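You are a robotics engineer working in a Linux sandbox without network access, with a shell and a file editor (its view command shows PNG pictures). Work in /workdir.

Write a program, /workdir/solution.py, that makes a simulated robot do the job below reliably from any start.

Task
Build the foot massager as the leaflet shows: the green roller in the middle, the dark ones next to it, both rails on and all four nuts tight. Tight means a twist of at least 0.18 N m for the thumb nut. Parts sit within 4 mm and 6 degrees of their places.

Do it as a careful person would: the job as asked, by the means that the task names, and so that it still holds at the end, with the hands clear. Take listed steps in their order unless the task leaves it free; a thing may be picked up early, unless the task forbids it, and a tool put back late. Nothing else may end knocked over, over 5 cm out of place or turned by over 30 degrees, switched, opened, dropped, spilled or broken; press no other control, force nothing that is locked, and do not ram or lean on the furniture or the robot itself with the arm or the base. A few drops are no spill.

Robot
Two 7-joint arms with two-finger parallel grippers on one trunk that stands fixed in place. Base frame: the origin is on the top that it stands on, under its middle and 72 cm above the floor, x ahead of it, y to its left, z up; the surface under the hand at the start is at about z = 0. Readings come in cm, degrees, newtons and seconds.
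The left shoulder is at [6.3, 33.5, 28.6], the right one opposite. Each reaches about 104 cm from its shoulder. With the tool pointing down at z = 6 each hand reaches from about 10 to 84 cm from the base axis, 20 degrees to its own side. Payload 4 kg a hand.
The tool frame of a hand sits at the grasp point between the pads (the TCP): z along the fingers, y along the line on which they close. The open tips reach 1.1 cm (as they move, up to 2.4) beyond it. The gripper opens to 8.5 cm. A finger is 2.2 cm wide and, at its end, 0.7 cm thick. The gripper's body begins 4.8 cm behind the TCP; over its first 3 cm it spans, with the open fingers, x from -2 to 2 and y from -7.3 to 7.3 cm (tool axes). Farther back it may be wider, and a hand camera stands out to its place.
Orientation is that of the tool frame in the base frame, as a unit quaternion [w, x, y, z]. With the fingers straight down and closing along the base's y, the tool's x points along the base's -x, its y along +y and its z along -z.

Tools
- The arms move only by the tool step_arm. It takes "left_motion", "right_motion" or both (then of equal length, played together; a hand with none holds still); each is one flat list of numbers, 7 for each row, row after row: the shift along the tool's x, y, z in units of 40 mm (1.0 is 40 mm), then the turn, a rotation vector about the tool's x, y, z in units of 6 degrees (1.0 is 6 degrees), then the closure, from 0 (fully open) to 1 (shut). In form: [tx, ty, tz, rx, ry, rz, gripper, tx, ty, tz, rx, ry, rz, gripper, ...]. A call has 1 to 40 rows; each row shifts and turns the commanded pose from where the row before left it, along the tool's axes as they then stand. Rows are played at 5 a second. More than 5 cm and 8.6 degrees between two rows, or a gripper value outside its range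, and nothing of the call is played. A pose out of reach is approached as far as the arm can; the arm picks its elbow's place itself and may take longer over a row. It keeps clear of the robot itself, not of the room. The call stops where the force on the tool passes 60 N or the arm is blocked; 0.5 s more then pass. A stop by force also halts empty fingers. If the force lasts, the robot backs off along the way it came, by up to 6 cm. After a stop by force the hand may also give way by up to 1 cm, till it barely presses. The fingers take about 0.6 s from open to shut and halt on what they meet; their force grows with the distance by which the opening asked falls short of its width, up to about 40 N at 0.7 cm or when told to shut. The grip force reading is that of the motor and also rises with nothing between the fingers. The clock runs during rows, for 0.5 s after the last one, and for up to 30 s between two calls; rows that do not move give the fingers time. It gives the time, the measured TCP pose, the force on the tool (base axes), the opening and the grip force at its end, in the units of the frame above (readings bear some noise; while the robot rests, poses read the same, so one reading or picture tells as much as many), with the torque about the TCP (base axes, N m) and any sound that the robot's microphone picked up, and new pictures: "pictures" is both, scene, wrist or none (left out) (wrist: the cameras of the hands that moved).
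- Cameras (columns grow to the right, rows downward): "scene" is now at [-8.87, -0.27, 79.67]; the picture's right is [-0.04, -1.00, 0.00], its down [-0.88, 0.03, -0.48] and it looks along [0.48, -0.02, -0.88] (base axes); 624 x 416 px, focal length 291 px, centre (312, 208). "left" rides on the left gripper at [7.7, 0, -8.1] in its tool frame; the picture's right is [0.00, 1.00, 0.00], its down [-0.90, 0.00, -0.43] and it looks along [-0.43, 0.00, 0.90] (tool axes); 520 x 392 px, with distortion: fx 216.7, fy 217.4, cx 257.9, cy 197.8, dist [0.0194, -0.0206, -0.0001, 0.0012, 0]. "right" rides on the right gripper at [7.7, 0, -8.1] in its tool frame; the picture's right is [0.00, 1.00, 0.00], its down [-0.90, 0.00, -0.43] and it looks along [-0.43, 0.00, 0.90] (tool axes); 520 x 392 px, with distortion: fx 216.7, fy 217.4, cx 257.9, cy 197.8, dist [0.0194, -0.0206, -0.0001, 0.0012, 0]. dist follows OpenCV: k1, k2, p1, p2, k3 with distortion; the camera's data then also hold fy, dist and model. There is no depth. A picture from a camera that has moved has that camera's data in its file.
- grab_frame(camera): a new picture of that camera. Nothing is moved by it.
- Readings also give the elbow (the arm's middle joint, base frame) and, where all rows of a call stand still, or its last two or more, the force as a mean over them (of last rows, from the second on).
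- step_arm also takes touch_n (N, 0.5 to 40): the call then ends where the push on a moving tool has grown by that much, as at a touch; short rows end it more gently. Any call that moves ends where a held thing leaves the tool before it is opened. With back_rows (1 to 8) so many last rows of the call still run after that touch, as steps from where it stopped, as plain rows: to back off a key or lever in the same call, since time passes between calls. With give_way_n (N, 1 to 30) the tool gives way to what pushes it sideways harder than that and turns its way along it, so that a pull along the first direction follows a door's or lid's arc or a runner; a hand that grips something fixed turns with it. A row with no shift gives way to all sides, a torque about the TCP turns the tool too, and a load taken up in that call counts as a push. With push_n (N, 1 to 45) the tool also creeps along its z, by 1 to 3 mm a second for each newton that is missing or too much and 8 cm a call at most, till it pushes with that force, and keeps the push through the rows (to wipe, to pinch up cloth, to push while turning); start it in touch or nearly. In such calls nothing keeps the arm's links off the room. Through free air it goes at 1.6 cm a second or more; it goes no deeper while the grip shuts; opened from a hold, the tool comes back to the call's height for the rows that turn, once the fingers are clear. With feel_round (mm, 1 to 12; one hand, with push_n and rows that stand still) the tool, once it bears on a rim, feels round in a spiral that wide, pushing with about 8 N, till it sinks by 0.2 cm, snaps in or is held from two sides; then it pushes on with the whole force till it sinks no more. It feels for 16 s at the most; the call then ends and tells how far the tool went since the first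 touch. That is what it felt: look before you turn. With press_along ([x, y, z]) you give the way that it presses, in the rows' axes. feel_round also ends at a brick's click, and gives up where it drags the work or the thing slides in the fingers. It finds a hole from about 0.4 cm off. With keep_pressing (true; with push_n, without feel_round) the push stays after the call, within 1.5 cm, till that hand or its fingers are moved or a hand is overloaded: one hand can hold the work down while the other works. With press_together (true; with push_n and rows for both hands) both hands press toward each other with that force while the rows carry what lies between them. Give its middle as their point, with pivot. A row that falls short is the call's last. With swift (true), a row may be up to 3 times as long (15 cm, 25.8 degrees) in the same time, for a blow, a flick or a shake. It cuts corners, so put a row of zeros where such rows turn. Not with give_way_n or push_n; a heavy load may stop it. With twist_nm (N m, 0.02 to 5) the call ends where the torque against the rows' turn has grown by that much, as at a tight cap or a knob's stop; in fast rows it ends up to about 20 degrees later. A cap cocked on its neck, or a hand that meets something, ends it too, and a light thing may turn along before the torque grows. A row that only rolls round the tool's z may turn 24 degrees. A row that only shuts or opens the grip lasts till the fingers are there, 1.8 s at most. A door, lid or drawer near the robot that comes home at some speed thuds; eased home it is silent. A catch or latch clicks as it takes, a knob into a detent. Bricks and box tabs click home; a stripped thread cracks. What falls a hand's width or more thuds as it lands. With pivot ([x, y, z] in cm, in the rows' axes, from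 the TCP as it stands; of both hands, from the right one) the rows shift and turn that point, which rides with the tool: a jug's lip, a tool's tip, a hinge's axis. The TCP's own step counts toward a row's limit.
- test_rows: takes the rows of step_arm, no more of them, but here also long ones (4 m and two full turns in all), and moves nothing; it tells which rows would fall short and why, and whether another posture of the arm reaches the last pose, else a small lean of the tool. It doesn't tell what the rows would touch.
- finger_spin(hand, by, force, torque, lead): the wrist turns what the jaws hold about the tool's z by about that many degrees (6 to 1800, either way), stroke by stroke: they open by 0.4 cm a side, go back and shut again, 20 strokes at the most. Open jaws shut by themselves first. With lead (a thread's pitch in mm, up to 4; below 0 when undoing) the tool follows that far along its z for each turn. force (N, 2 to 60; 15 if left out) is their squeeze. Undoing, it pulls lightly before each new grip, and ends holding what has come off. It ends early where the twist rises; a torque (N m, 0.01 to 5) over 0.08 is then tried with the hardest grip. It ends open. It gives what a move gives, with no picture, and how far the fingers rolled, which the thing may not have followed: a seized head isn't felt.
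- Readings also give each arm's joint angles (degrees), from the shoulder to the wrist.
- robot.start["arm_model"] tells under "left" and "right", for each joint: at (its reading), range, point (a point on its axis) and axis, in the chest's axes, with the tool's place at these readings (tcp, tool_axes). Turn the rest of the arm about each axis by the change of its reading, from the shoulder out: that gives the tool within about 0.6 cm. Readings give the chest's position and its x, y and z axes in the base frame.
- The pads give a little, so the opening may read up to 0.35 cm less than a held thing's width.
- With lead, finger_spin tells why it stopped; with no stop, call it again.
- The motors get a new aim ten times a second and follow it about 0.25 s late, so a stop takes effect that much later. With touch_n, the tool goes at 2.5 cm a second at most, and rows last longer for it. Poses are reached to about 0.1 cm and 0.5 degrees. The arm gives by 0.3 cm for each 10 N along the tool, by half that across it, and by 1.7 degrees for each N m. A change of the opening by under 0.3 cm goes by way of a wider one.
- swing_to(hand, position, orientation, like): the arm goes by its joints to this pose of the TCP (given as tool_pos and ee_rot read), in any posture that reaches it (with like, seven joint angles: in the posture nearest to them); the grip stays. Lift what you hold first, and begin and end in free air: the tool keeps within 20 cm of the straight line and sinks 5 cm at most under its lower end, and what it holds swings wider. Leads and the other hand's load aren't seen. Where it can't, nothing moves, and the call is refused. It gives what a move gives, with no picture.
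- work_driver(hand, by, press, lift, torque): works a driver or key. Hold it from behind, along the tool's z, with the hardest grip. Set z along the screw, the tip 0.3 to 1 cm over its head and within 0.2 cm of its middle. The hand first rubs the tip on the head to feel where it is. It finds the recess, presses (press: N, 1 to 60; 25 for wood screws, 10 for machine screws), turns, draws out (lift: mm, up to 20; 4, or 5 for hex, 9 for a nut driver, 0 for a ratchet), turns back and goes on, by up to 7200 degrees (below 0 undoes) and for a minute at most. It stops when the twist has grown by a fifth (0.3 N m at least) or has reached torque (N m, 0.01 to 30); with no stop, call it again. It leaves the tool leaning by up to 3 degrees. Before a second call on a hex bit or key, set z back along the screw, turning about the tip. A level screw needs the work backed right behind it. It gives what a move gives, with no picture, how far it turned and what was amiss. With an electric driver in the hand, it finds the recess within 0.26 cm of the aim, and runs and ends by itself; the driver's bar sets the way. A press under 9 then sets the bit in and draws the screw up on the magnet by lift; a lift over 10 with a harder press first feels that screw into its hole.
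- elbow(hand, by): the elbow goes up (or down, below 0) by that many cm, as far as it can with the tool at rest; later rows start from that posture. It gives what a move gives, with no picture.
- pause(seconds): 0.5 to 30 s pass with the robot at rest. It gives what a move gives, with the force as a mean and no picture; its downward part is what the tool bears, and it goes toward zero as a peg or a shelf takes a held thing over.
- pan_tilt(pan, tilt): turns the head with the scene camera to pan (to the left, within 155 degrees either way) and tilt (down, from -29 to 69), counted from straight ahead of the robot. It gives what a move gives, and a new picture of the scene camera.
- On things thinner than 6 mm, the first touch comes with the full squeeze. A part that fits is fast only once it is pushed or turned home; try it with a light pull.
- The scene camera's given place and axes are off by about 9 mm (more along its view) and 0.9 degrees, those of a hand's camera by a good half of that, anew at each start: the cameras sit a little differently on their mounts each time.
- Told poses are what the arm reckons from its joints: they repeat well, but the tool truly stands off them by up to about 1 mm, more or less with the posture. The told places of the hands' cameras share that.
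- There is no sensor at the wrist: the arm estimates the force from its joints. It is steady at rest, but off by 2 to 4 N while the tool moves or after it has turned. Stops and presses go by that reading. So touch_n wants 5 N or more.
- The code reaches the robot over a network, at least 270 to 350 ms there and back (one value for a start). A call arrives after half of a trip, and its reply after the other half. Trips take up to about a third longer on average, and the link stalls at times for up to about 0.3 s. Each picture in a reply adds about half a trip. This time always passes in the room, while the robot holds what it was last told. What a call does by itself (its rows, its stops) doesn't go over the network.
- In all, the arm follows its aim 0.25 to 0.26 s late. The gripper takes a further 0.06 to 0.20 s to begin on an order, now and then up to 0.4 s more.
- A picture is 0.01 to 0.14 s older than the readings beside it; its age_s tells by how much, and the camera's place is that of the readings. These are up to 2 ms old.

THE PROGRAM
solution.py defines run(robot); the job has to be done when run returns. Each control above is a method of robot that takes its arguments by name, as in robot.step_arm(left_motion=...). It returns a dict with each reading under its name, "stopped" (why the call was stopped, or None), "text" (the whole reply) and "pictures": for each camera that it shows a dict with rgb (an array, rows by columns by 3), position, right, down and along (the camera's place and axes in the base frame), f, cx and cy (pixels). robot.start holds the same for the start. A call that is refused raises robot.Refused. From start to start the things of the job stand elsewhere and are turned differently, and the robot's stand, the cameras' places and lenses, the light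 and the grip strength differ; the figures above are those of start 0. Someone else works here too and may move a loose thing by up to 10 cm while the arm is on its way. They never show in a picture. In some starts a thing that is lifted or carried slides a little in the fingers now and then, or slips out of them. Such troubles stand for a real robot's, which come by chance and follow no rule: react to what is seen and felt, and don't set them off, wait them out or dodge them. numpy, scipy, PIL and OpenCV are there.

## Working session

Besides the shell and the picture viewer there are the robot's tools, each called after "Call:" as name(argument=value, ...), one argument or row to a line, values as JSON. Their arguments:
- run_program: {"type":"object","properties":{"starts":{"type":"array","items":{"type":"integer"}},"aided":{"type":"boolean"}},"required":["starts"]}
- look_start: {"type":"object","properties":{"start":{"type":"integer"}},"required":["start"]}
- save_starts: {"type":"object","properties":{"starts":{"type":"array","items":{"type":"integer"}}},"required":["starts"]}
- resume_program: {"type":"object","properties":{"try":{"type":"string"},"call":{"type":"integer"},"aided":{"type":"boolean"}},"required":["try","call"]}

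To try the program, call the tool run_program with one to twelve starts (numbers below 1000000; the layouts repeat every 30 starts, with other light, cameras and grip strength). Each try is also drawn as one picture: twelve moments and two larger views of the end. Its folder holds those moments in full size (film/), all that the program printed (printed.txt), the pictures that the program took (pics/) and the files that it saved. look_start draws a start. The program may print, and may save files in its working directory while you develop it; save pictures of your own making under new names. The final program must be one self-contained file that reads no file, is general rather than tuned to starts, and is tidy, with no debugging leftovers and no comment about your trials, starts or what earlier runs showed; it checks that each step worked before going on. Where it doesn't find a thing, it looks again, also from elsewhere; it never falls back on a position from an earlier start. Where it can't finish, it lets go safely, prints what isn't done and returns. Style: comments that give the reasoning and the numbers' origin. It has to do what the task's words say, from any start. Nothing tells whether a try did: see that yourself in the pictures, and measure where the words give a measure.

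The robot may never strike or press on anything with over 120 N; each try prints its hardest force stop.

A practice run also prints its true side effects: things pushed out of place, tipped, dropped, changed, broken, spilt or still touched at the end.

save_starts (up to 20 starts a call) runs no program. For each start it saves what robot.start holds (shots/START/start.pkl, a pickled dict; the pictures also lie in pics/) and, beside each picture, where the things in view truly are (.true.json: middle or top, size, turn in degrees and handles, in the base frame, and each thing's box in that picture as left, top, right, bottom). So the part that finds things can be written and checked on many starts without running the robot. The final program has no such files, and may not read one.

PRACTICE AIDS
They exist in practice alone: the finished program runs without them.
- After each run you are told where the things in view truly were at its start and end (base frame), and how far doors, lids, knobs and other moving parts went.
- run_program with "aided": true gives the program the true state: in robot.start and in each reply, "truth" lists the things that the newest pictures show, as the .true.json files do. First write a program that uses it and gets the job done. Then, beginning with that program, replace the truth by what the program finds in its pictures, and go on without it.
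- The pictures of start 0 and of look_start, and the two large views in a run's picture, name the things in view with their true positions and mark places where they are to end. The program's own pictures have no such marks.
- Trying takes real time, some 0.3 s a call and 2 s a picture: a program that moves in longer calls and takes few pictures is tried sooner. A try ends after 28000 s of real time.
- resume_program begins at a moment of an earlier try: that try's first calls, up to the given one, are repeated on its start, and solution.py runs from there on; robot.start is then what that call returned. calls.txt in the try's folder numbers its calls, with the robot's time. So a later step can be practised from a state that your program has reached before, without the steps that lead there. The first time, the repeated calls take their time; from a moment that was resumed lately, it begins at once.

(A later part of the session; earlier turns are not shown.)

```bash
cd /workdir; tail -n +199 layouts.txt | cut -c1-110 | sed 's/\[3.4, 16.2, 3.4\]//; s/\[2.6, 2.6, 1.8\]//; s/\[27.0, 2.0, 0.9\]//' | grep -v -- '-90.0 0 \[1.2, 4.6\]' | grep -v -- '-90.0 0 \[0.5, 2.3\]'
```

```text
== 15 [48.23, 40.04, 31.67] [37.4, -4.25, 29.09] [8.9, 63.2] [0.0, -0.02, 28.59] 287.1 216.7
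    massager frame [33.3, 4.9, 3.5] [27.0, 16.6, 6.9] -86.0 0 [0.0, 6.9]
    cover rail     [31.0, 46.5, 2.2]  0.0 0 [1.7, 2.6]
    jade roller    [32.3, -27.6, 2.2]  -87.0 5 [0.4, 4.1]
    cover rail     [42.0, -34.3, 2.0]  -179.0 39 [0.5, 3.4]
    thumb nut      [21.6, -21.6, 1.4]  -48.0 0 [0.5, 2.3]
    thumb nut      [19.5, -31.7, 1.4]  -163.0 0 [0.5, 2.3]
== 16 [40.78, 21.24, 30.07] [37.16, -5.6, 32.29] [-1.5, 61.3] [0.01, 0.0, 28.59] 296.7 216.7
    massager frame [29.2, -0.5, 3.5] [27.0, 16.6, 6.9] -96.0 0 [0.0, 6.9]
    cover rail     [31.0, 41.5, 2.2]  0.0 0 [1.7, 2.6]
    cover rail     [40.5, -42.1, 2.0]  43.0 7 [0.3, 3.7]
    thumb nut      [21.2, -25.1, 1.4]  -123.0 0 [0.5, 2.3]
    thumb nut      [23.1, -38.1, 1.4]  164.0 0 [0.5, 2.3]
== 17 [38.51, 24.99, 33.21] [45.3, -7.81, 35.61] [-4.4, 62.5] [0.0, 0.01, 28.58] 269.4 216.7
    massager frame [28.5, 0.0, 3.5] [27.0, 16.6, 6.9] -90.0 0 [0.0, 6.9]
    cover rail     [31.0, 41.5, 2.2]  0.0 0 [1.7, 2.6]
    toothed roller [35.9, -16.9, 1.7]  -90.0 11 [-0.3, 3.7]
    jade roller    [37.4, -33.0, 2.2]  -80.0 5 [0.4, 4.1]
    cover rail     [25.8, -46.4, 1.4]  -89.0 4 [0.0, 2.8]
    thumb nut      [23.8, -28.4, 1.4]  178.0 0 [0.5, 2.3]
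    thumb nut      [20.4, -37.8, 1.4]  -4.0 0 [0.5, 2.3]
== 18 [37.07, 27.22, 32.93] [36.45, -9.28, 34.88] [3.3, 61.5] [-0.02, -0.01, 28.58] 245.9 216.7
    massager frame [32.1, -0.1, 3.5] [27.0, 16.6, 6.9] -92.0 0 [0.0, 6.9]
    cover rail     [36.0, 41.5, 2.2]  0.0 0 [1.7, 2.6]
    cover rail     [43.6, -42.1, 1.9]  -25.0 4 [0.5, 3.3]
    thumb nut      [25.1, 20.6, 1.4]  -2.0 0 [0.5, 2.3]
    thumb nut      [19.3, -10.5, 0.9]  93.0 0 [0.0, 1.8]
    thumb nut      [28.0, -23.6, 1.4]  115.0 0 [0.5, 2.3]
    green roller t [36.0, 31.5, 1.6] [26.0, 29.0, 3.2] -90.0 0 [0.0, 3.2]
== 19 [47.44, 26.41, 34.89] [44.87, -9.89, 27.3] [-8.7, 66.4] [-0.0, -0.0, 28.57] 281.9 216.7
    massager frame [31.8, -0.9, 3.5] [27.0, 16.6, 6.9] -111.0 0 [0.0, 6.9]
    cover rail     [36.0, 41.5, 2.2]  0.0 0 [1.7, 2.6]
    jade roller    [46.2, -34.7, 2.6]  -53.0 3 [0.4, 4.7]
    cover rail     [41.2, -46.8, 0.5]  178.0 0 [0.0, 0.9]
    thumb nut      [23.2, 20.7, 1.4]  135.0 0 [0.5, 2.3]
    thumb nut      [25.4, -25.0, 1.4]  75.0 0 [0.5, 2.3]
    thumb nut      [31.3, -40.4, 1.4]  72.0 0 [0.5, 2.3]
== 20 [48.19, 25.15, 26.45] [43.83, -13.79, 29.78] [-5.7, 60.7] [0.01, -0.0, 28.58] 292.1 216.7
    massager frame [28.5, 0.0, 3.5] [27.0, 16.6, 6.9] -90.0 0 [0.0, 6.9]
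    cover rail     [31.0, 41.5, 2.2]  0.0 0 [1.7, 2.6]
    cover rail     [39.6, -40.5, 2.0]  149.0 5 [0.5, 3.5]
    thumb nut      [21.5, -16.9, 0.9]  44.0 0 [0.0, 1.8]
    thumb nut      [23.0, -28.2, 1.4]  110.0 0 [0.5, 2.3]
== 21 [40.74, 21.26, 27.41] [37.17, -5.84, 33.57] [-3.9, 61.8] [0.0, -0.0, 28.59] 279.6 216.7
    massager frame [28.5, 0.0, 3.5] [27.0, 16.6, 6.9] -90.0 0 [0.0, 6.9]
    cover rail     [29.9, 42.4, 2.2]  175.0 0 [1.7, 2.6]
    cover rail     [39.1, -44.7, 1.5]  126.0 5 [0.0, 3.1]
    thumb nut      [22.4, -17.0, 0.9]  -99.0 0 [0.0, 1.8]
    thumb nut      [24.4, -36.4, 1.4]  -145.0 0 [0.5, 2.3]
== 22 [43.71, 32.34, 29.94] [37.23, -5.34, 34.24] [1.6, 60.2] [-0.0, -0.01, 28.59] 268.3 216.7
    massager frame [32.0, 3.4, 3.5] [27.0, 16.6, 6.9] -81.0 0 [0.0, 6.9]
    cover rail     [36.0, 46.5, 2.2]  0.0 0 [1.7, 2.6]
    cover rail     [41.8, -41.3, 0.5]  -179.0 0 [0.0, 0.9]
    thumb nut      [23.6, -20.3, 1.4]  24.0 0 [0.5, 2.3]
    thumb nut      [35.6, -32.7, 1.4]  147.0 0 [0.5, 2.3]
    green roller t [36.0, 36.5, 1.6] [26.0, 29.0, 3.2] -90.0 0 [0.0, 3.2]
== 23 [43.87, 13.79, 24.89] [42.11, -18.44, 32.92] [-9.9, 68.8] [-0.01, -0.0, 28.58] 258.8 216.7
    massager frame [35.4, -6.4, 3.5] [27.0, 16.6, 6.9] -82.0 0 [0.0, 6.9]
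    cover rail     [36.0, 36.5, 2.2]  0.0 0 [1.7, 2.6]
    cover rail     [37.5, -47.6, 1.4]  -153.0 4 [0.5, 2.4]
    thumb nut      [24.8, 12.5, 1.1]  62.0 18 [-0.3, 2.5]
    thumb nut      [19.0, -21.7, 0.9]  151.0 0 [0.0, 1.8]
    thumb nut      [27.6, -29.1, 1.4]  151.0 0 [0.5, 2.3]
== 24 [48.31, 24.91, 25.09] [45.09, -8.9, 29.6] [-1.5, 60.7] [-0.02, 0.01, 28.57] 284.9 216.7
    massager frame [29.3, -1.6, 3.5] [27.0, 16.6, 6.9] -85.0 0 [0.0, 6.9]
    cover rail     [31.0, 41.5, 2.2]  0.0 0 [1.7, 2.6]
    cover rail     [40.4, -39.3, 1.8]  20.0 27 [0.6, 3.0]
    thumb nut      [23.4, -28.1, 1.4]  -138.0 0 [0.5, 2.3]
== 25 [46.33, 28.47, 27.62] [43.33, -15.42, 33.23] [-10.8, 63.7] [-0.03, 0.0, 28.58] 273.3 216.7
    massager frame [27.1, -1.2, 3.5] [27.0, 16.6, 6.9] -90.0 0 [0.0, 6.9]
    cover rail     [31.0, 41.5, 2.2]  0.0 0 [1.7, 2.6]
    toothed roller [39.7, -13.4, 2.3]  2.0 12 [-0.5, 5.1]
    jade roller    [38.8, -31.0, 2.2]  39.0 11 [0.2, 4.2]
    cover rail     [31.0, -41.5, 2.2]  0.0 0 [1.7, 2.6]
    thumb nut      [19.0, 20.0, 1.4]  -136.0 0 [0.5, 2.3]
    thumb nut      [25.2, -23.4, 1.4]  -17.0 0 [0.5, 2.3]
    thumb nut      [25.3, -36.0, 1.4]  159.0 0 [0.5, 2.3]
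== 26 [39.07, 24.24, 30.13] [45.08, -9.17, 29.02] [-1.5, 65.1] [-0.01, -0.01, 28.6] 294.1 216.7
    massager frame [32.8, -0.2, 3.5] [27.0, 16.6, 6.9] -88.0 0 [0.0, 6.9]
    cover rail     [32.3, 43.0, 1.7]  171.0 14 [0.5, 2.9]
    cover rail     [36.1, -37.8, 1.6]  -169.0 3 [0.5, 2.7]
    thumb nut      [23.9, 20.2, 1.4]  -17.0 0 [0.5, 2.3]
    thumb nut      [12.0, -7.9, 0.9]  -152.0 0 [0.0, 1.8]
    thumb nut      [24.4, -28.5, 1.4]  -35.0 0 [0.5, 2.3]
== 27 [48.69, 47.7, 30.23] [37.62, -0.78, 33.19] [8.1, 62.5] [0.0, -0.0, 28.6] 292.8 216.7
    massager frame [27.1, 8.1, 3.5] [27.0, 16.6, 6.9] -91.0 0 [0.0, 6.9]
    cover rail     [33.0, 56.5, 0.5]  -179.0 0 [0.0, 0.9]
    cover rail     [38.7, -34.3, 1.6]  -3.0 0 [1.1, 2.0]
    thumb nut      [20.4, -10.6, 1.4]  -39.0 0 [0.5, 2.3]
    thumb nut      [27.4, -24.9, 1.4]  -147.0 0 [0.5, 2.3]
== 28 [43.24, 33.02, 35.66] [43.64, -14.5, 29.09] [-8.1, 66.3] [-0.01, 0.01, 28.56] 310.7 216.7
    massager frame [28.5, 0.0, 3.5] [27.0, 16.6, 6.9] -90.0 0 [0.0, 6.9]
    cover rail     [31.0, 41.5, 2.2]  0.0 0 [1.7, 2.6]
    toothed roller [26.2, -15.4, 1.7]  -91.0 79 [-0.3, 3.7]
    cover rail     [38.8, -38.0, 1.7]  -14.0 23 [0.5, 2.9]
    thumb nut      [16.9, 10.6, 0.9]  52.0 0 [0.0, 1.8]
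    thumb nut      [23.2, -28.1, 1.4]  -64.0 0 [0.5, 2.3]
== 29 [40.62, 36.13, 28.1] [45.35, -7.7, 26.63] [0.0, 49.8] [0.01, 0.01, 28.57] 233.3 216.7
    massager frame [30.8, 3.7, 3.5] [27.0, 16.6, 6.9] -82.0 0 [0.0, 6.9]
    cover rail     [31.0, 46.5, 2.2]  0.0 0 [1.7, 2.6]
    cover rail     [34.0, -42.0, 0.5]  180.0 0 [0.0, 0.9]
    thumb nut      [23.6, -27.6, 1.4]  -42.0 0 [0.5, 2.3]
    foot massager  [56.5, 3.5, 13.3] [42.0, 19.3, 26.5] -89.0 0 [0.0, 26.5]
```

View /workdir/v/m0.png

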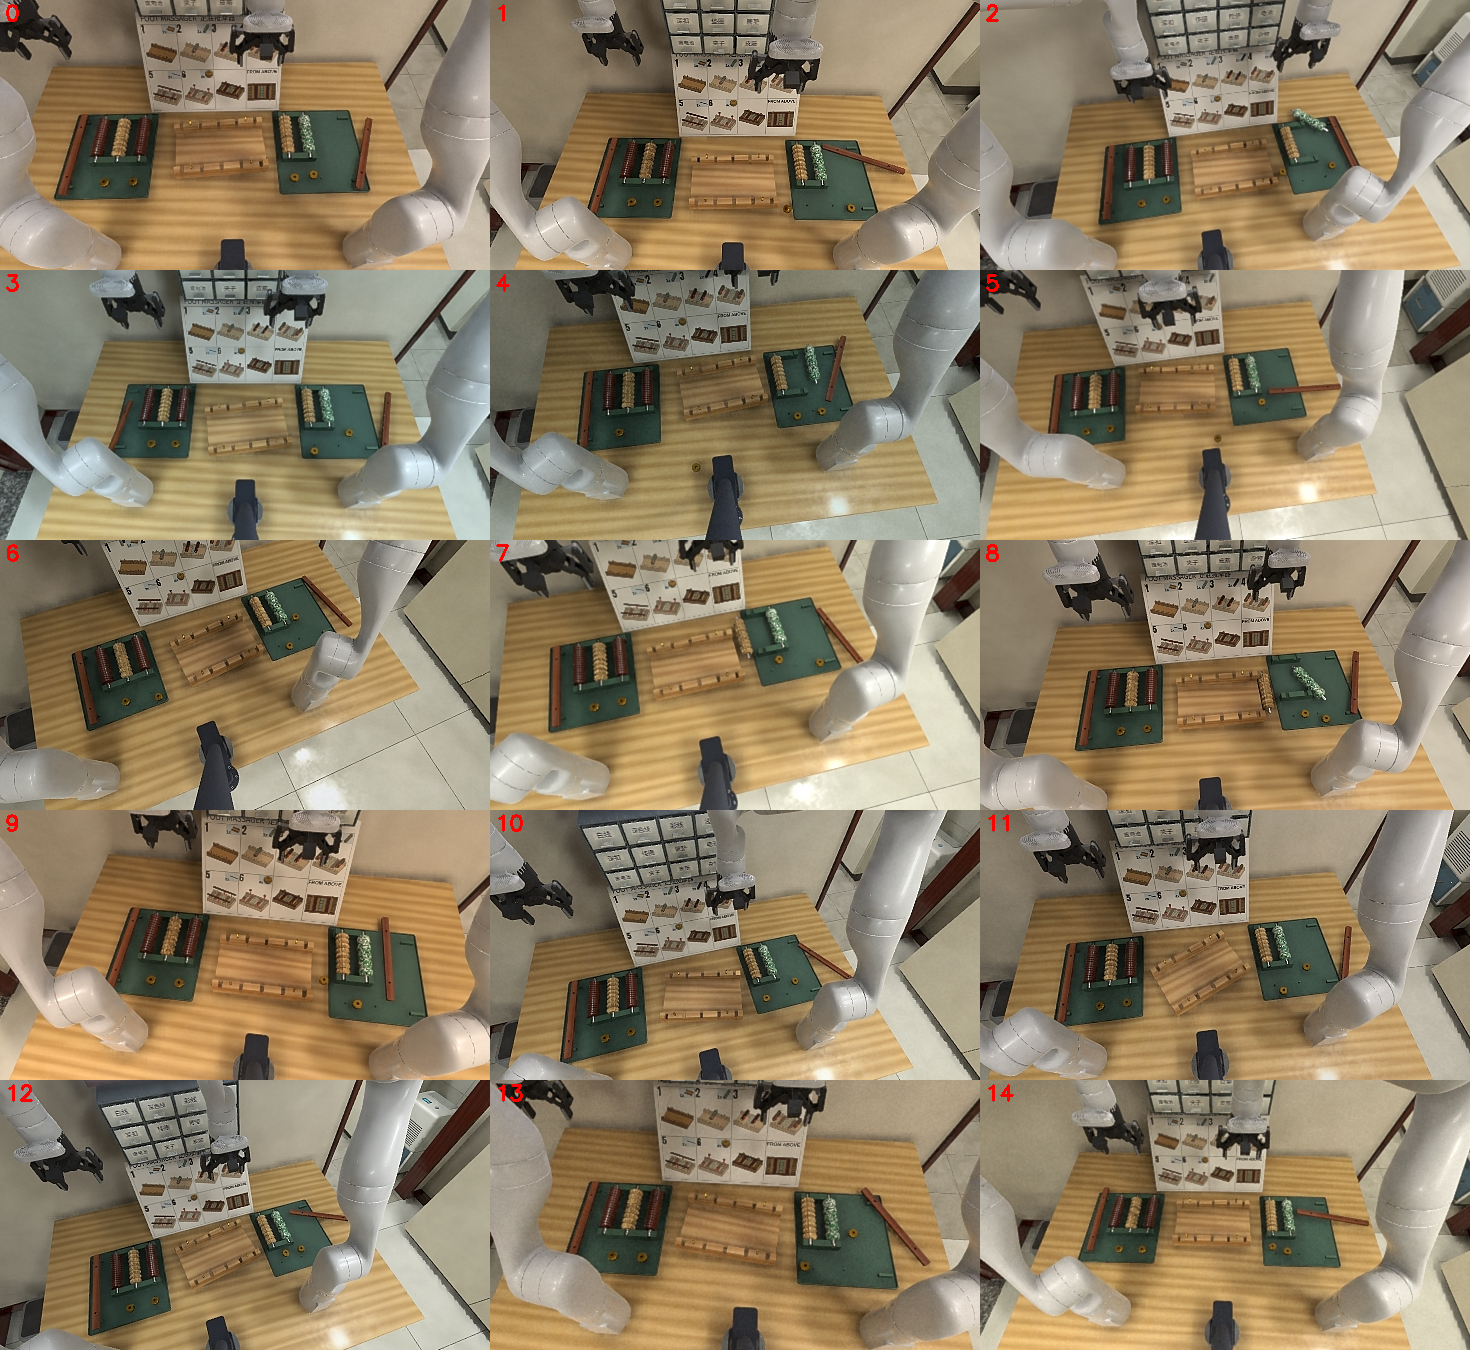

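View /workdir/v/m15.png

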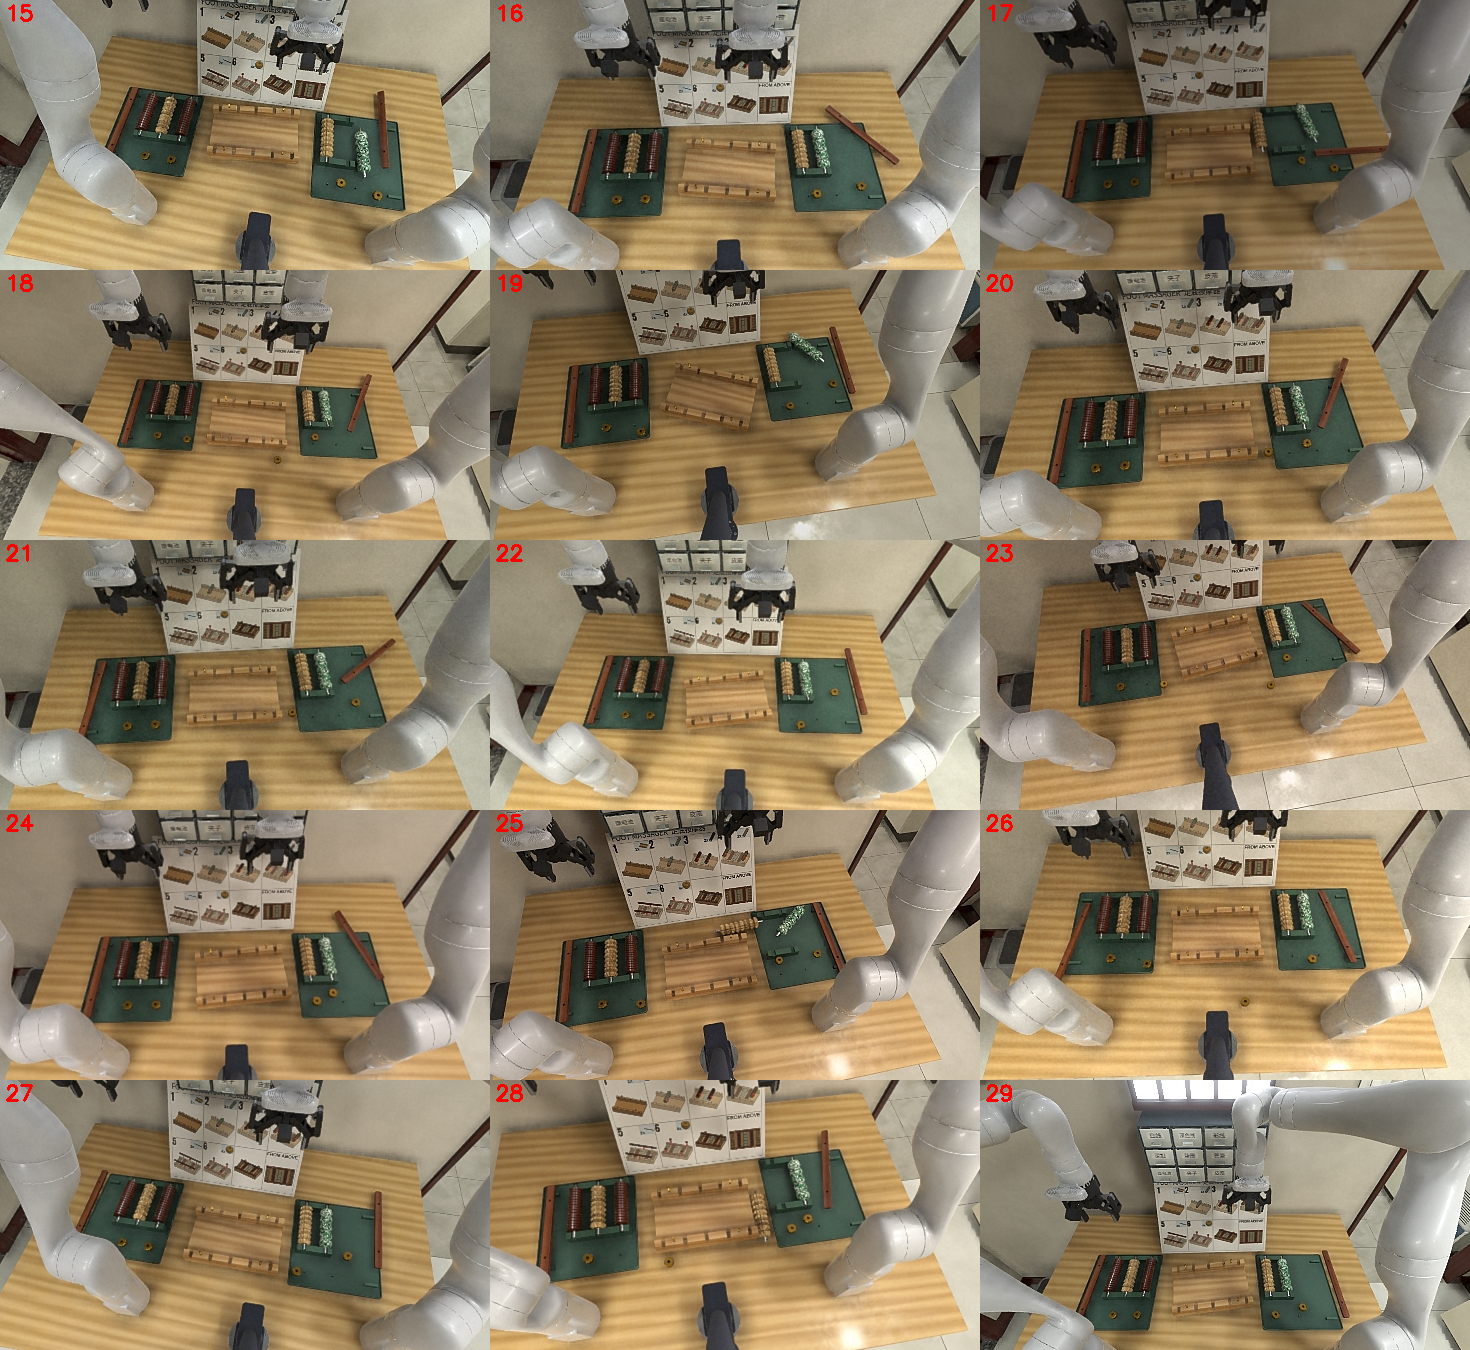

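```bash
mkdir -p /workdir/dev; cd /workdir; cat > dev/base0.py <<'EOF'
import numpy as np, cv2, pickle, os
from scipy.spatial.transform import Rotation as Rot

def q2R(q): return Rot.from_quat([q[1],q[2],q[3],q[0]]).as_matrix()
def R2q(R):
    x,y,z,w=Rot.from_matrix(R).as_quat(); return [w,x,y,z]
DOWN=np.diag([-1.,1,-1])
def rz(a): return Rot.from_euler('z',a,degrees=True).as_matrix()
def ry(a): return Rot.from_euler('y',a,degrees=True).as_matrix()
def rx(a): return Rot.from_euler('x',a,degrees=True).as_matrix()
def down(yaw=0,pitch=0): return rz(yaw)@ry(pitch)@DOWN

class Bot:
    def __init__(s,robot):
        s.r=robot; s.last=robot.start; s.g={'left':0.,'right':0.}; s.n=0
    def pose(s,h): return np.array(s.last[h+'_tool_pos']),q2R(s.last[h+'_ee_rot'])
    def rows(s,h,p1,R1,g=None,step=4.0,rstep=8.0,start=None):
        p0,R0=start or s.pose(h)
        p1=np.array(p1,float)
        rv=Rot.from_matrix(R0.T@R1).as_rotvec()
        n=max(1,int(np.ceil(max(np.linalg.norm(p1-p0)/step,np.degrees(np.linalg.norm(rv))/rstep))))
        if g is not None: s.g[h]=g
        out=[];R=R0
        for i in range(n):
            out.append(list(R.T@(p1-p0)/n/4)+list(np.degrees(rv)/n/6)+[s.g[h]])
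            R=R@Rot.from_rotvec(rv/n).as_matrix()
        return out
    def play(s,h,rows,**kw):
        for i in range(0,len(rows),40):
            s.last=s.r.step_arm(**{h+'_motion':[float(v) for r in rows[i:i+40] for v in r]},**kw)
        return s.last
    def go(s,h,p,R=None,g=None,step=4.0,rstep=8.0,**kw):
        if R is None: R=s.pose(h)[1]
        r=s.play(h,s.rows(h,p,R,g,step,rstep),**kw)
        q,Q=s.pose(h)
        print(h,'go',np.round(p,2),'err',np.round(q-p,2),np.round(np.degrees(Rot.from_matrix(Q@R.T).as_rotvec()),2),'F',r[h+'_contact_force'],'w',r[h+'_gripper_width'],r[h+'_finger_force'],'t',r['clock'],r['stopped'],r[h+'_joint angles'])
        return r
    def look(s,h,name=None):
        r=s.r.grab_frame(camera=h)
        pic=r['pictures'][h]
        s.n+=1
        name=name or f'{s.n:03d}'
        pickle.dump({'pic':pic,'truth':r.get('truth'),'pose':(s.last[h+'_tool_pos'],s.last[h+'_ee_rot']) if h!='scene' else None},open(name+'.pkl','wb'))
        return pic
EOF
cat dev/base0.py > solution.py; cat >> solution.py <<'EOF'

def run(robot):
    b=Bot(robot)
    print(os.getcwd(), [m for m in dir(robot) if not m.startswith('__')])
    print(robot.start.get('truth'))
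    h='right'
    b.go(h,[45,-5,22],down(0,-25)); b.look(h,'leaf1')
    print(b.last['text'])
    b.go(h,[45,5,22],down(0,-25)); b.look(h,'leaf2')
    b.go(h,[45,15,22],down(0,-25)); b.look(h,'leaf3')
    b.go(h,[45,15,14],down(0,-25)); b.look(h,'leaf4')
    b.go(h,[45,5,14],down(0,-25)); b.look(h,'leaf5')
    b.go(h,[45,-5,14],down(0,-25)); b.look(h,'leaf6')
    b.go(h,[42,3,18],down(0,0)); b.look(h,'frame1')
    b.go(h,[36,3,14],down(0,0)); b.look(h,'frame2')
    b.go(h,[30,10,9],down(0,0)); b.look(h,'frame3')
    b.go(h,[30,-4,9],down(0,0)); b.look(h,'frame4')
    b.go(h,[30,-20,14],down(0,0)); b.look(h,'tray1')
    b.go(h,[28,-20,5],down(0,0)); b.look(h,'tray2')
    b.go(h,[40,-20,9],down(0,0)); b.look(h,'tray3')
    b.go(h,[35,-35,18],down(0,0)); b.look(h,'tray4')
    b.go(h,[35,-40,9],down(70,0)); b.look(h,'tray5')
    h='left'
    b.go(h,[38,36,18],down(0,0)); b.look(h,'ltray1')
    b.go(h,[40,33,9],down(0,0)); b.look(h,'ltray2')
    b.go(h,[36,44,7],down(-60,0)); b.look(h,'ltray3')
    b.go(h,[36,44,20],down(0,0))
EOF
```

```text
(no output)
```

Call:
run_program(
  starts=[0],
  aided=true,
)

```text
start 0: the program ran to its end; ended at 44 s after 37 calls; force stops 0; side effects: none; picture: runs/004_start0/film.png
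truly, at the start (base frame, cm): massager frame middle [36.3, 3.3, 3.5], turned -86.0 degrees; ribbed roller middle [40.0, 39.4, 2.9], turned -90.0 degrees; toothed roller middle [40.0, 33.2, 2.9], turned -90.0 degrees; ribbed roller middle [40.0, 27.0, 2.9], turned -90.0 degrees; cover rail middle [36.0, 46.5, 2.2], turned 0.0 degrees; toothed roller middle [40.0, -17.0, 2.9], turned -90.0 degrees; jade roller middle [40.0, -23.2, 2.9], turned -90.0 degrees; cover rail middle [34.5, -40.5, 1.5], turned -22.0 degrees; thumb nut middle [26.0, 28.0, 1.4], turned -90.0 degrees; thumb nut middle [26.0, 36.0, 1.4], turned -90.0 degrees; thumb nut middle [26.0, -18.0, 1.4], turned -90.0 degrees; thumb nut middle [26.8, -23.6, 1.4], turned -131.0 degrees; rubber bands drawer middle [67.7, 0.4, 30.4], slid to 0.0 (shut 0.0, open 9.0); spare batteries drawer middle [67.7, -8.8, 37.0], slid to 0.0 (shut 0.0, open 9.0); hose washers drawer middle [67.7, 0.4, 37.0], slid to 0.0 (shut 0.0, open 9.0); foot massager leaflet middle [60.9, 5.0, 13.3], turned -90.0 degrees
truly, at the end (base frame, cm): massager frame middle [36.3, 3.3, 3.5], turned -86.0 degrees; ribbed roller middle [40.0, 39.4, 2.9], turned -90.0 degrees; toothed roller middle [40.0, 33.2, 2.9], turned -90.0 degrees; ribbed roller middle [40.0, 27.0, 2.9], turned -90.0 degrees; cover rail middle [36.0, 46.5, 2.2], turned 0.0 degrees; toothed roller middle [40.0, -17.0, 2.9], turned -90.0 degrees; jade roller middle [40.0, -23.2, 2.9], turned -90.0 degrees; cover rail middle [34.5, -40.5, 1.5], turned -22.0 degrees; thumb nut middle [26.0, 28.0, 1.4], turned -90.0 degrees; thumb nut middle [26.0, 36.0, 1.4], turned -90.0 degrees; thumb nut middle [26.0, -18.0, 1.4], turned -90.0 degrees; thumb nut middle [26.8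, -23.6, 1.4], turned -131.0 degrees; green spares tray middle [36.0, -26.5, 1.6], turned -90.0 degrees; green roller tray middle [36.0, 36.5, 1.6], turned -90.0 degrees; flat batteries drawer middle [67.7, 18.8, 30.4], slid to 0.0 (shut 0.0, open 9.0); coat buttons drawer middle [67.7, 18.8, 37.0], slid to 0.0 (shut 0.0, open 9.0)
truly, parts that move: rubber bands drawer slides from 0 (shut) to 90 (open) mm: 0 at the start, 0 to 0 on the way, 0 at the end; spare batteries drawer slides from 0 (shut) to 90 (open) mm: 0 at the start, 0 to 0 on the way, 0 at the end; hose washers drawer slides from 0 (shut) to 90 (open) mm: 0 at the start, 0 to 0 on the way, 0 at the end; spare pegs drawer slides from 0 (shut) to 90 (open) mm: 0 at the start, 0 to 0 on the way, 0 at the end; tap washers drawer slides from 0 (shut) to 90 (open) mm: 0 at the start, 0 to 0 on the way, 0 at the end; flat batteries drawer slides from 0 (shut) to 90 (open) mm: 0 at the start, 0 to 0 on the way, 0 at the end; coat buttons drawer slides from 0 (shut) to 90 (open) mm: 0 at the start, 0 to 0 on the way, 0 at the end
-0.4, 1.1] w 8.51 0.0 t 6.3 None [52.6, 38.7, -16.2, 74.4, 37.5, 62.0, 99.1]
right go [45 15 14] err [-0.01 -0.02  0.04] [-0.22 -0.07 -0.05] F [0.6, 0.4, 1.2] w 8.51 0.1 t 8.3 None [54.6, 43.5, -12.4, 80.8, 40.7, 51.8, 92.6]
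right go [45  5 14] err [-0.01 -0.05 -0.05] [-0.22 -0.07 -0.05] F [2.4, 2.1, 0.9] w 8.51 0.0 t 10.4 None [48.1, 34.3, -11.2, 99.7, 44.2, 40.9, 90.6]
right go [45 -5 14] err [ 0.04 -0.03 -0.08] [ 0.36 -0.07 -0.04] F [1.1, 0.7, 1.3] w 8.51 0.1 t 12.5 None [40.0, 26.3, -9.2, 115.1, 48.7, 30.0, 91.2]
right go [42  3 18] err [0.02 0.02 0.01] [0.11 0.   0.11] F [2.8, 0.4, 1.6] w 8.51 0.0 t 15.5 None [27.9, 36.7, -28.6, 83.9, 18.5, 64.0, 120.2]
right go [36  3 14] err [-0.09  0.06  0.06] [-0.11 -0.11  0.11] F [0.1, 0.7, 1.2] w 8.51 0.1 t 17.3 None [31.9, 35.1, -28.4, 95.6, 19.8, 54.3, 112.4]
right go [30 10  9] err [ 0.02  0.06 -0.11] [-0.23  0.    0.11] F [1.9, 0.1, 1.1] w 8.51 0.0 t 19.2 None [44.7, 42.1, -26.0, 93.4, 22.7, 49.9, 100.3]
right go [30 -4  9] err [-0.09 -0.17  0.08] [ 0.34  0.11 -0.11] F [1.9, 1.8, -0.6] w 8.51 0.0 t 21.4 None [30.3, 30.7, -27.0, 117.0, 22.2, 37.0, 108.0]
right go [ 30 -20  14] err [-0.05  0.08  0.01] [ 0.11  0.23 -0.11] F [-0.1, -0.3, 1.6] w 8.51 0.1 t 23.9 None [-1.8, 14.5, -35.5, 130.3, 13.2, 38.7, 136.7]
right go [ 28 -20   5] err [ 0.05 -0.01 -0.05] [-0.23  0.11 -0.23] F [0.9, -0.7, 0.2] w 8.51 0.1 t 25.8 None [17.0, 27.3, -17.3, 140.1, 30.3, 16.0, 118.0]
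right go [ 40 -20   9] err [0.02 0.05 0.11] [-0.23  0.    0.  ] F [0.8, -0.1, 2.2] w 8.51 0.1 t 28.0 None [-0.2, 30.3, -28.8, 118.5, 24.1, 37.0, 135.1]
right go [ 35 -35  18] err [-0.06  0.01 -0.09] [ 0.23 -0.23  0.46] F [0.8, 1.0, 1.3] w 8.51 0.1 t 30.4 None [-38.2, 11.2, -38.7, 123.9, 9.2, 47.5, 174.3]
right go [ 35 -40   9] err [ 0.12 -0.06 -0.04] [ 0.2  -0.28 -0.11] F [-0.2, 2.6, 1.2] w 8.51 0.0 t 33.9 None [-58.0, 87.0, -111.9, 129.7, 73.5, 104.5, 175.5]
left go [38 36 18] err [ 0.03  0.02 -0.08] [ 0.11 -0.11  0.11] F [0.5, -0.7, -0.4] w 8.51 0.1 t 36.0 None [45.1, 18.5, 63.9, 121.3, -21.1, 52.1, -149.1]
left go [40 33  9] err [-0.04 -0.03  0.08] [0.11 0.   0.11] F [1.7, -0.9, 0.1] w 8.51 0.0 t 38.1 None [36.7, 31.4, 50.6, 125.2, -38.4, 40.4, -139.5]
left go [36 44  7] err [ 0.04  0.02 -0.02] [-0.3   0.17 -0.26] F [-0.9, -2.6, 0.6] w 8.51 0.0 t 41.2 None [1.4, 28.0, 29.2, 129.1, -28.5, 29.4, -69.5]
left go [36 44 20] err [ 0.   -0.01  0.03] [ 0.23 -0.11  0.11] F [-0.3, -0.4, 0.3] w 8.51 0.1 t 44.2 None [31.1, 14.2, 62.1, 119.4, -15.2, 54.6, -140.9]
```

```bash
cd /workdir; ls -R runs/004_start0; head -c 2500 runs/004_start0/printed.txt; cat runs/004_start0/calls.txt | cut -c1-200 | head
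```

```text
runs/004_start0:
calls.txt
film
film.png
frame1.pkl
frame2.pkl
frame3.pkl
frame4.pkl
leaf1.pkl
leaf2.pkl
leaf3.pkl
leaf4.pkl
leaf5.pkl
leaf6.pkl
ltray1.pkl
ltray2.pkl
ltray3.pkl
pics
printed.txt
solution.py
tray1.pkl
tray2.pkl
tray3.pkl
tray4.pkl
tray5.pkl

runs/004_start0/film:
00_0s.png
01_6s.png
02_6s.png
03_13s.png
04_18s.png
05_24s.png
06_24s.png
07_30s.png
08_36s.png
09_41s.png
10_41s.png
11_44s.png

runs/004_start0/pics:
000_left.json
000_left.png
000_right.json
000_right.png
000_scene.json
000_scene.png
002_right.json
002_right.png
004_right.json
004_right.png
007_right.json
007_right.png
009_right.json
009_right.png
011_right.json
011_right.png
014_right.json
014_right.png
016_right.json
016_right.png
018_right.json
018_right.png
021_right.json
021_right.png
023_right.json
023_right.png
026_right.json
026_right.png
028_right.json
028_right.png
030_right.json
030_right.png
033_right.json
033_right.png
035_right.json
035_right.png
038_left.json
038_left.png
040_left.json
040_left.png
043_left.json
043_left.png
/workdir/runs/004_start0 ['Refused', '_answer', '_n', 'start']
[{'name': 'massager frame', 'centre': [36.3, 3.3, 3.5], 'size': [27.0, 16.6, 6.9], 'yaw': -86.0, 'tilt': 0, 'foot_top_z': [0.0, 6.9]}, {'name': 'ribbed roller', 'centre': [40.0, 39.4, 2.9], 'size': [3.4, 16.2, 3.4], 'yaw': -90.0, 'tilt': 0, 'foot_top_z': [1.2, 4.6]}, {'name': 'toothed roller', 'centre': [40.0, 33.2, 2.9], 'size': [3.4, 16.2, 3.4], 'yaw': -90.0, 'tilt': 0, 'foot_top_z': [1.2, 4.6]}, {'name': 'ribbed roller', 'centre': [40.0, 27.0, 2.9], 'size': [3.4, 16.2, 3.4], 'yaw': -90.0, 'tilt': 0, 'foot_top_z': [1.2, 4.6]}, {'name': 'cover rail', 'centre': [36.0, 46.5, 2.2], 'size': [27.0, 2.0, 0.9], 'yaw': 0.0, 'tilt': 0, 'foot_top_z': [1.7, 2.6]}, {'name': 'toothed roller', 'centre':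 [40.0, -17.0, 2.9], 'size': [3.4, 16.2, 3.4], 'yaw': -90.0, 'tilt': 0, 'foot_top_z': [1.2, 4.6]}, {'name': 'jade roller', 'centre': [40.0, -23.2, 2.9], 'size': [3.4, 16.2, 3.4], 'yaw': -90.0, 'tilt': 0, 'foot_top_z': [1.2, 4.6]}, {'name': 'cover rail', 'centre': [34.5, -40.5, 1.5], 'size': [27.0, 2.0, 0.9], 'yaw': -22.0, 'tilt': 5, 'foot_top_z': [0.0, 3.0]}, {'name': 'thumb nut', 'centre': [26.0, 28.0, 1.4], 'size': [2.6, 2.6, 1.8], 'yaw': -90.0, 'tilt': 0, 'foot_top_z': [0.5, 2.3]}, {'name': 'thumb nut', 'centre': [26.0, 36.0, 1.4], 'size': [2.6, 2.6, 1.8], 'yaw': -90.0, 'tilt': 0, 'foot_top_z': [0.5, 2.3]}, {'name': 'thumb nut', 'centre': [26.0, -18.0, 1.4], 'size': [2.6, 2.6, 1.8], 'yaw': -90.0, 'tilt': 0, 'foot_top_z': [0.5, 2.3]}, {'name': 'thumb nut', 'centre': [26.8, -23.6, 1.4], 'size': [2.6, 2.6, 1.8], 'yaw': -131.0, 'tilt': 0, 'foot_top_z': [0.5, 2.3]}, {'name': 'rubber bands drawer', 'centre': [67.7, 0.4, 30.4], 'handles': [[61.0, 0.4, 30.0]], 'moves': 'slides', 'axis': [-1.0, 0.0, 0.0], 'now': 0.0, 'shut_open': [0.0, 9.0]}, {'name': 'spare batteries drawer', 'centre': [67.7, -8.8, 37.0], 'handles': [[61.0, -8.8, 36.6]], 'moves': 'slides', 'axis': [-1.0, 0.0, 0.0], 'now': 0.0, 'shut_open': [0.0, 9.0]}, {'name': 'hose washers drawer', 'centre': [67.7, 0.4, 37.0], 'handles': [[61.0, 0.4, 36.6]], 'moves': 'slides', 'axis': [-1.0, 0.0, 0.0], 'now': 0.0, 'shut_open': [0.0, 9.0]}, {'name': 'foot massager leaflet', 'centre': [60.9, 5.0, 13.3], 'size': [42.0, 19.3, 26.5], 'yaw': -90.0, 'tilt': 0, 'foot_top_z': [0.0, 26.5]}]
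right go [45 -5 22] err [-0.04 -0.06  0.03] [0.11 0.04 0.02] F [0.7, -0.2, 0.7] w 8.51 0.0 t 1.6 None [35.4, 18.5, -14.9, 108.2, 35.7, 42.4, 106.8]
clock: 1.6
left_tool_pos: [46.35, 421 1.6 s step_arm
2 2.0 s grab_frame
3 4.4 s step_arm
4 4.7 s grab_frame
5 6.3 s step_arm
6 6.7 s grab_frame
7 8.3 s step_arm
8 8.6 s grab_frame
9 10.4 s step_arm
10 10.7 s grab_frame
```

View /workdir/runs/004_start0/film.png

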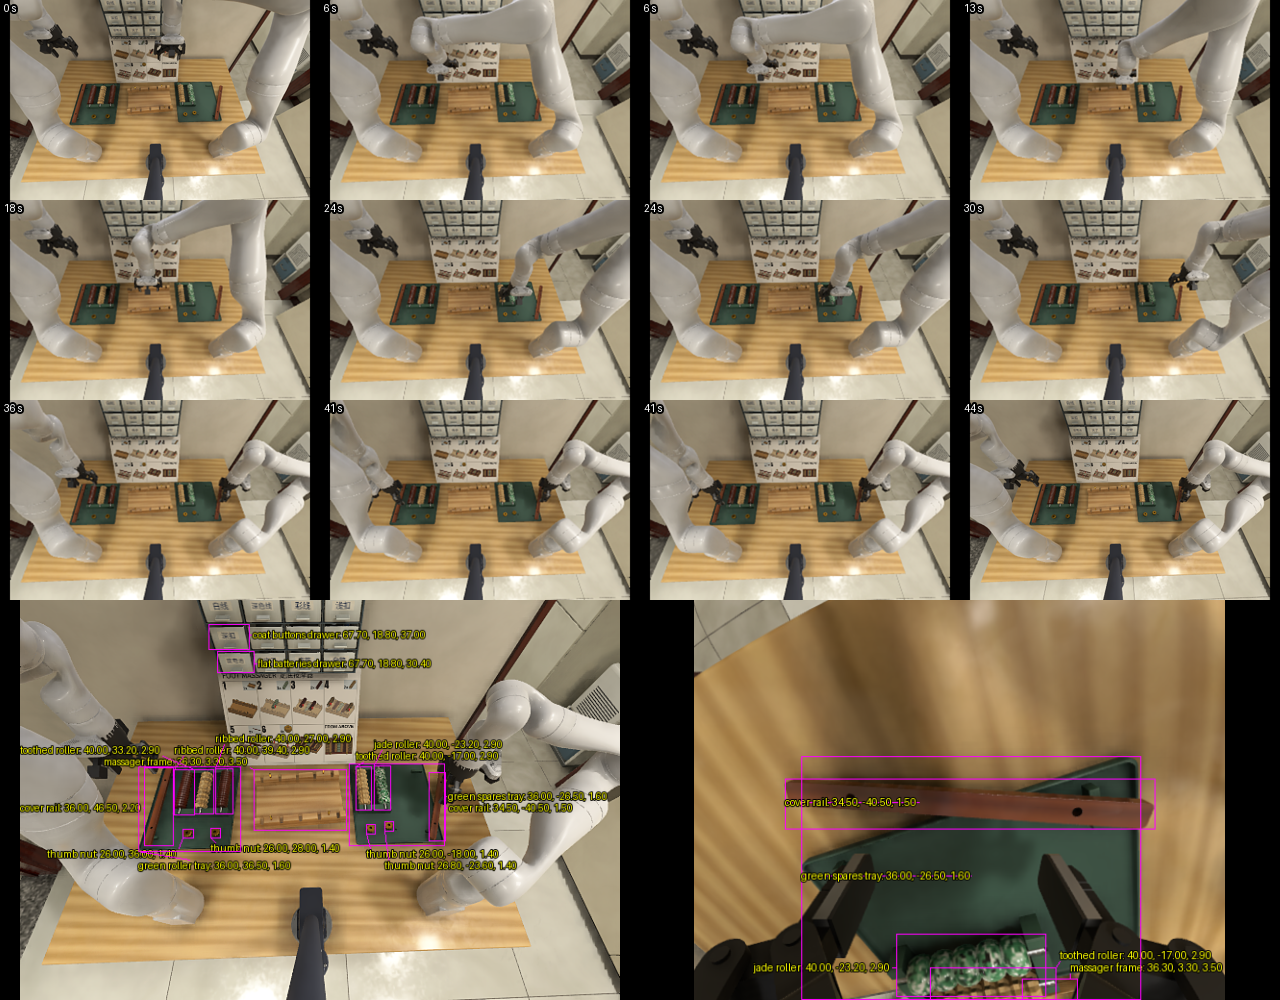

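```bash
cd /workdir; cat > dev/mont.py <<'EOF'
import sys,pickle,cv2,numpy as np,glob
# usage: mont.py out cols scale rot files...
out,cols,sc,rot=sys.argv[1],int(sys.argv[2]),float(sys.argv[3]),int(sys.argv[4])
ims=[]
for f in sys.argv[5:]:
    if f.endswith('.pkl'):
        d=pickle.load(open(f,'rb')); im=(d['pic'] if 'pic' in d else d)['rgb'][:,:,::-1].copy()
    else: im=cv2.imread(f)
    if rot: im=im[::-1,::-1].copy()
    im=cv2.resize(im,None,fx=sc,fy=sc,interpolation=cv2.INTER_CUBIC if sc>1 else cv2.INTER_AREA)
    cv2.putText(im,f.split('/')[-1][:-4],(3,14),0,0.5,(0,255,255),1)
    ims.append(im)
H=max(i.shape[0] for i in ims);W=max(i.shape[1] for i in ims)
ims=[cv2.copyMakeBorder(i,0,H-i.shape[0],0,W-i.shape[1],0) for i in ims]
while len(ims)%cols: ims.append(np.zeros_like(ims[0]))
cv2.imwrite(out,np.vstack([np.hstack(ims[i:i+cols]) for i in range(0,len(ims),cols)]))
EOF
R=runs/004_start0; python3 dev/mont.py v/a.png 2 1.6 1 $R/leaf{3,1,4,6}.pkl;  python3 dev/mont.py v/b.png 2 1.6 1 $R/frame{1,2,3,4}.pkl; python3 dev/mont.py v/c.png 2 1.6 1 $R/tray{1,2,3,5}.pkl; python3 dev/mont.py v/d.png 2 1.6 1 $R/ltray{1,2,3}.pkl $R/leaf5.pkl
```

```text
(no output)
```

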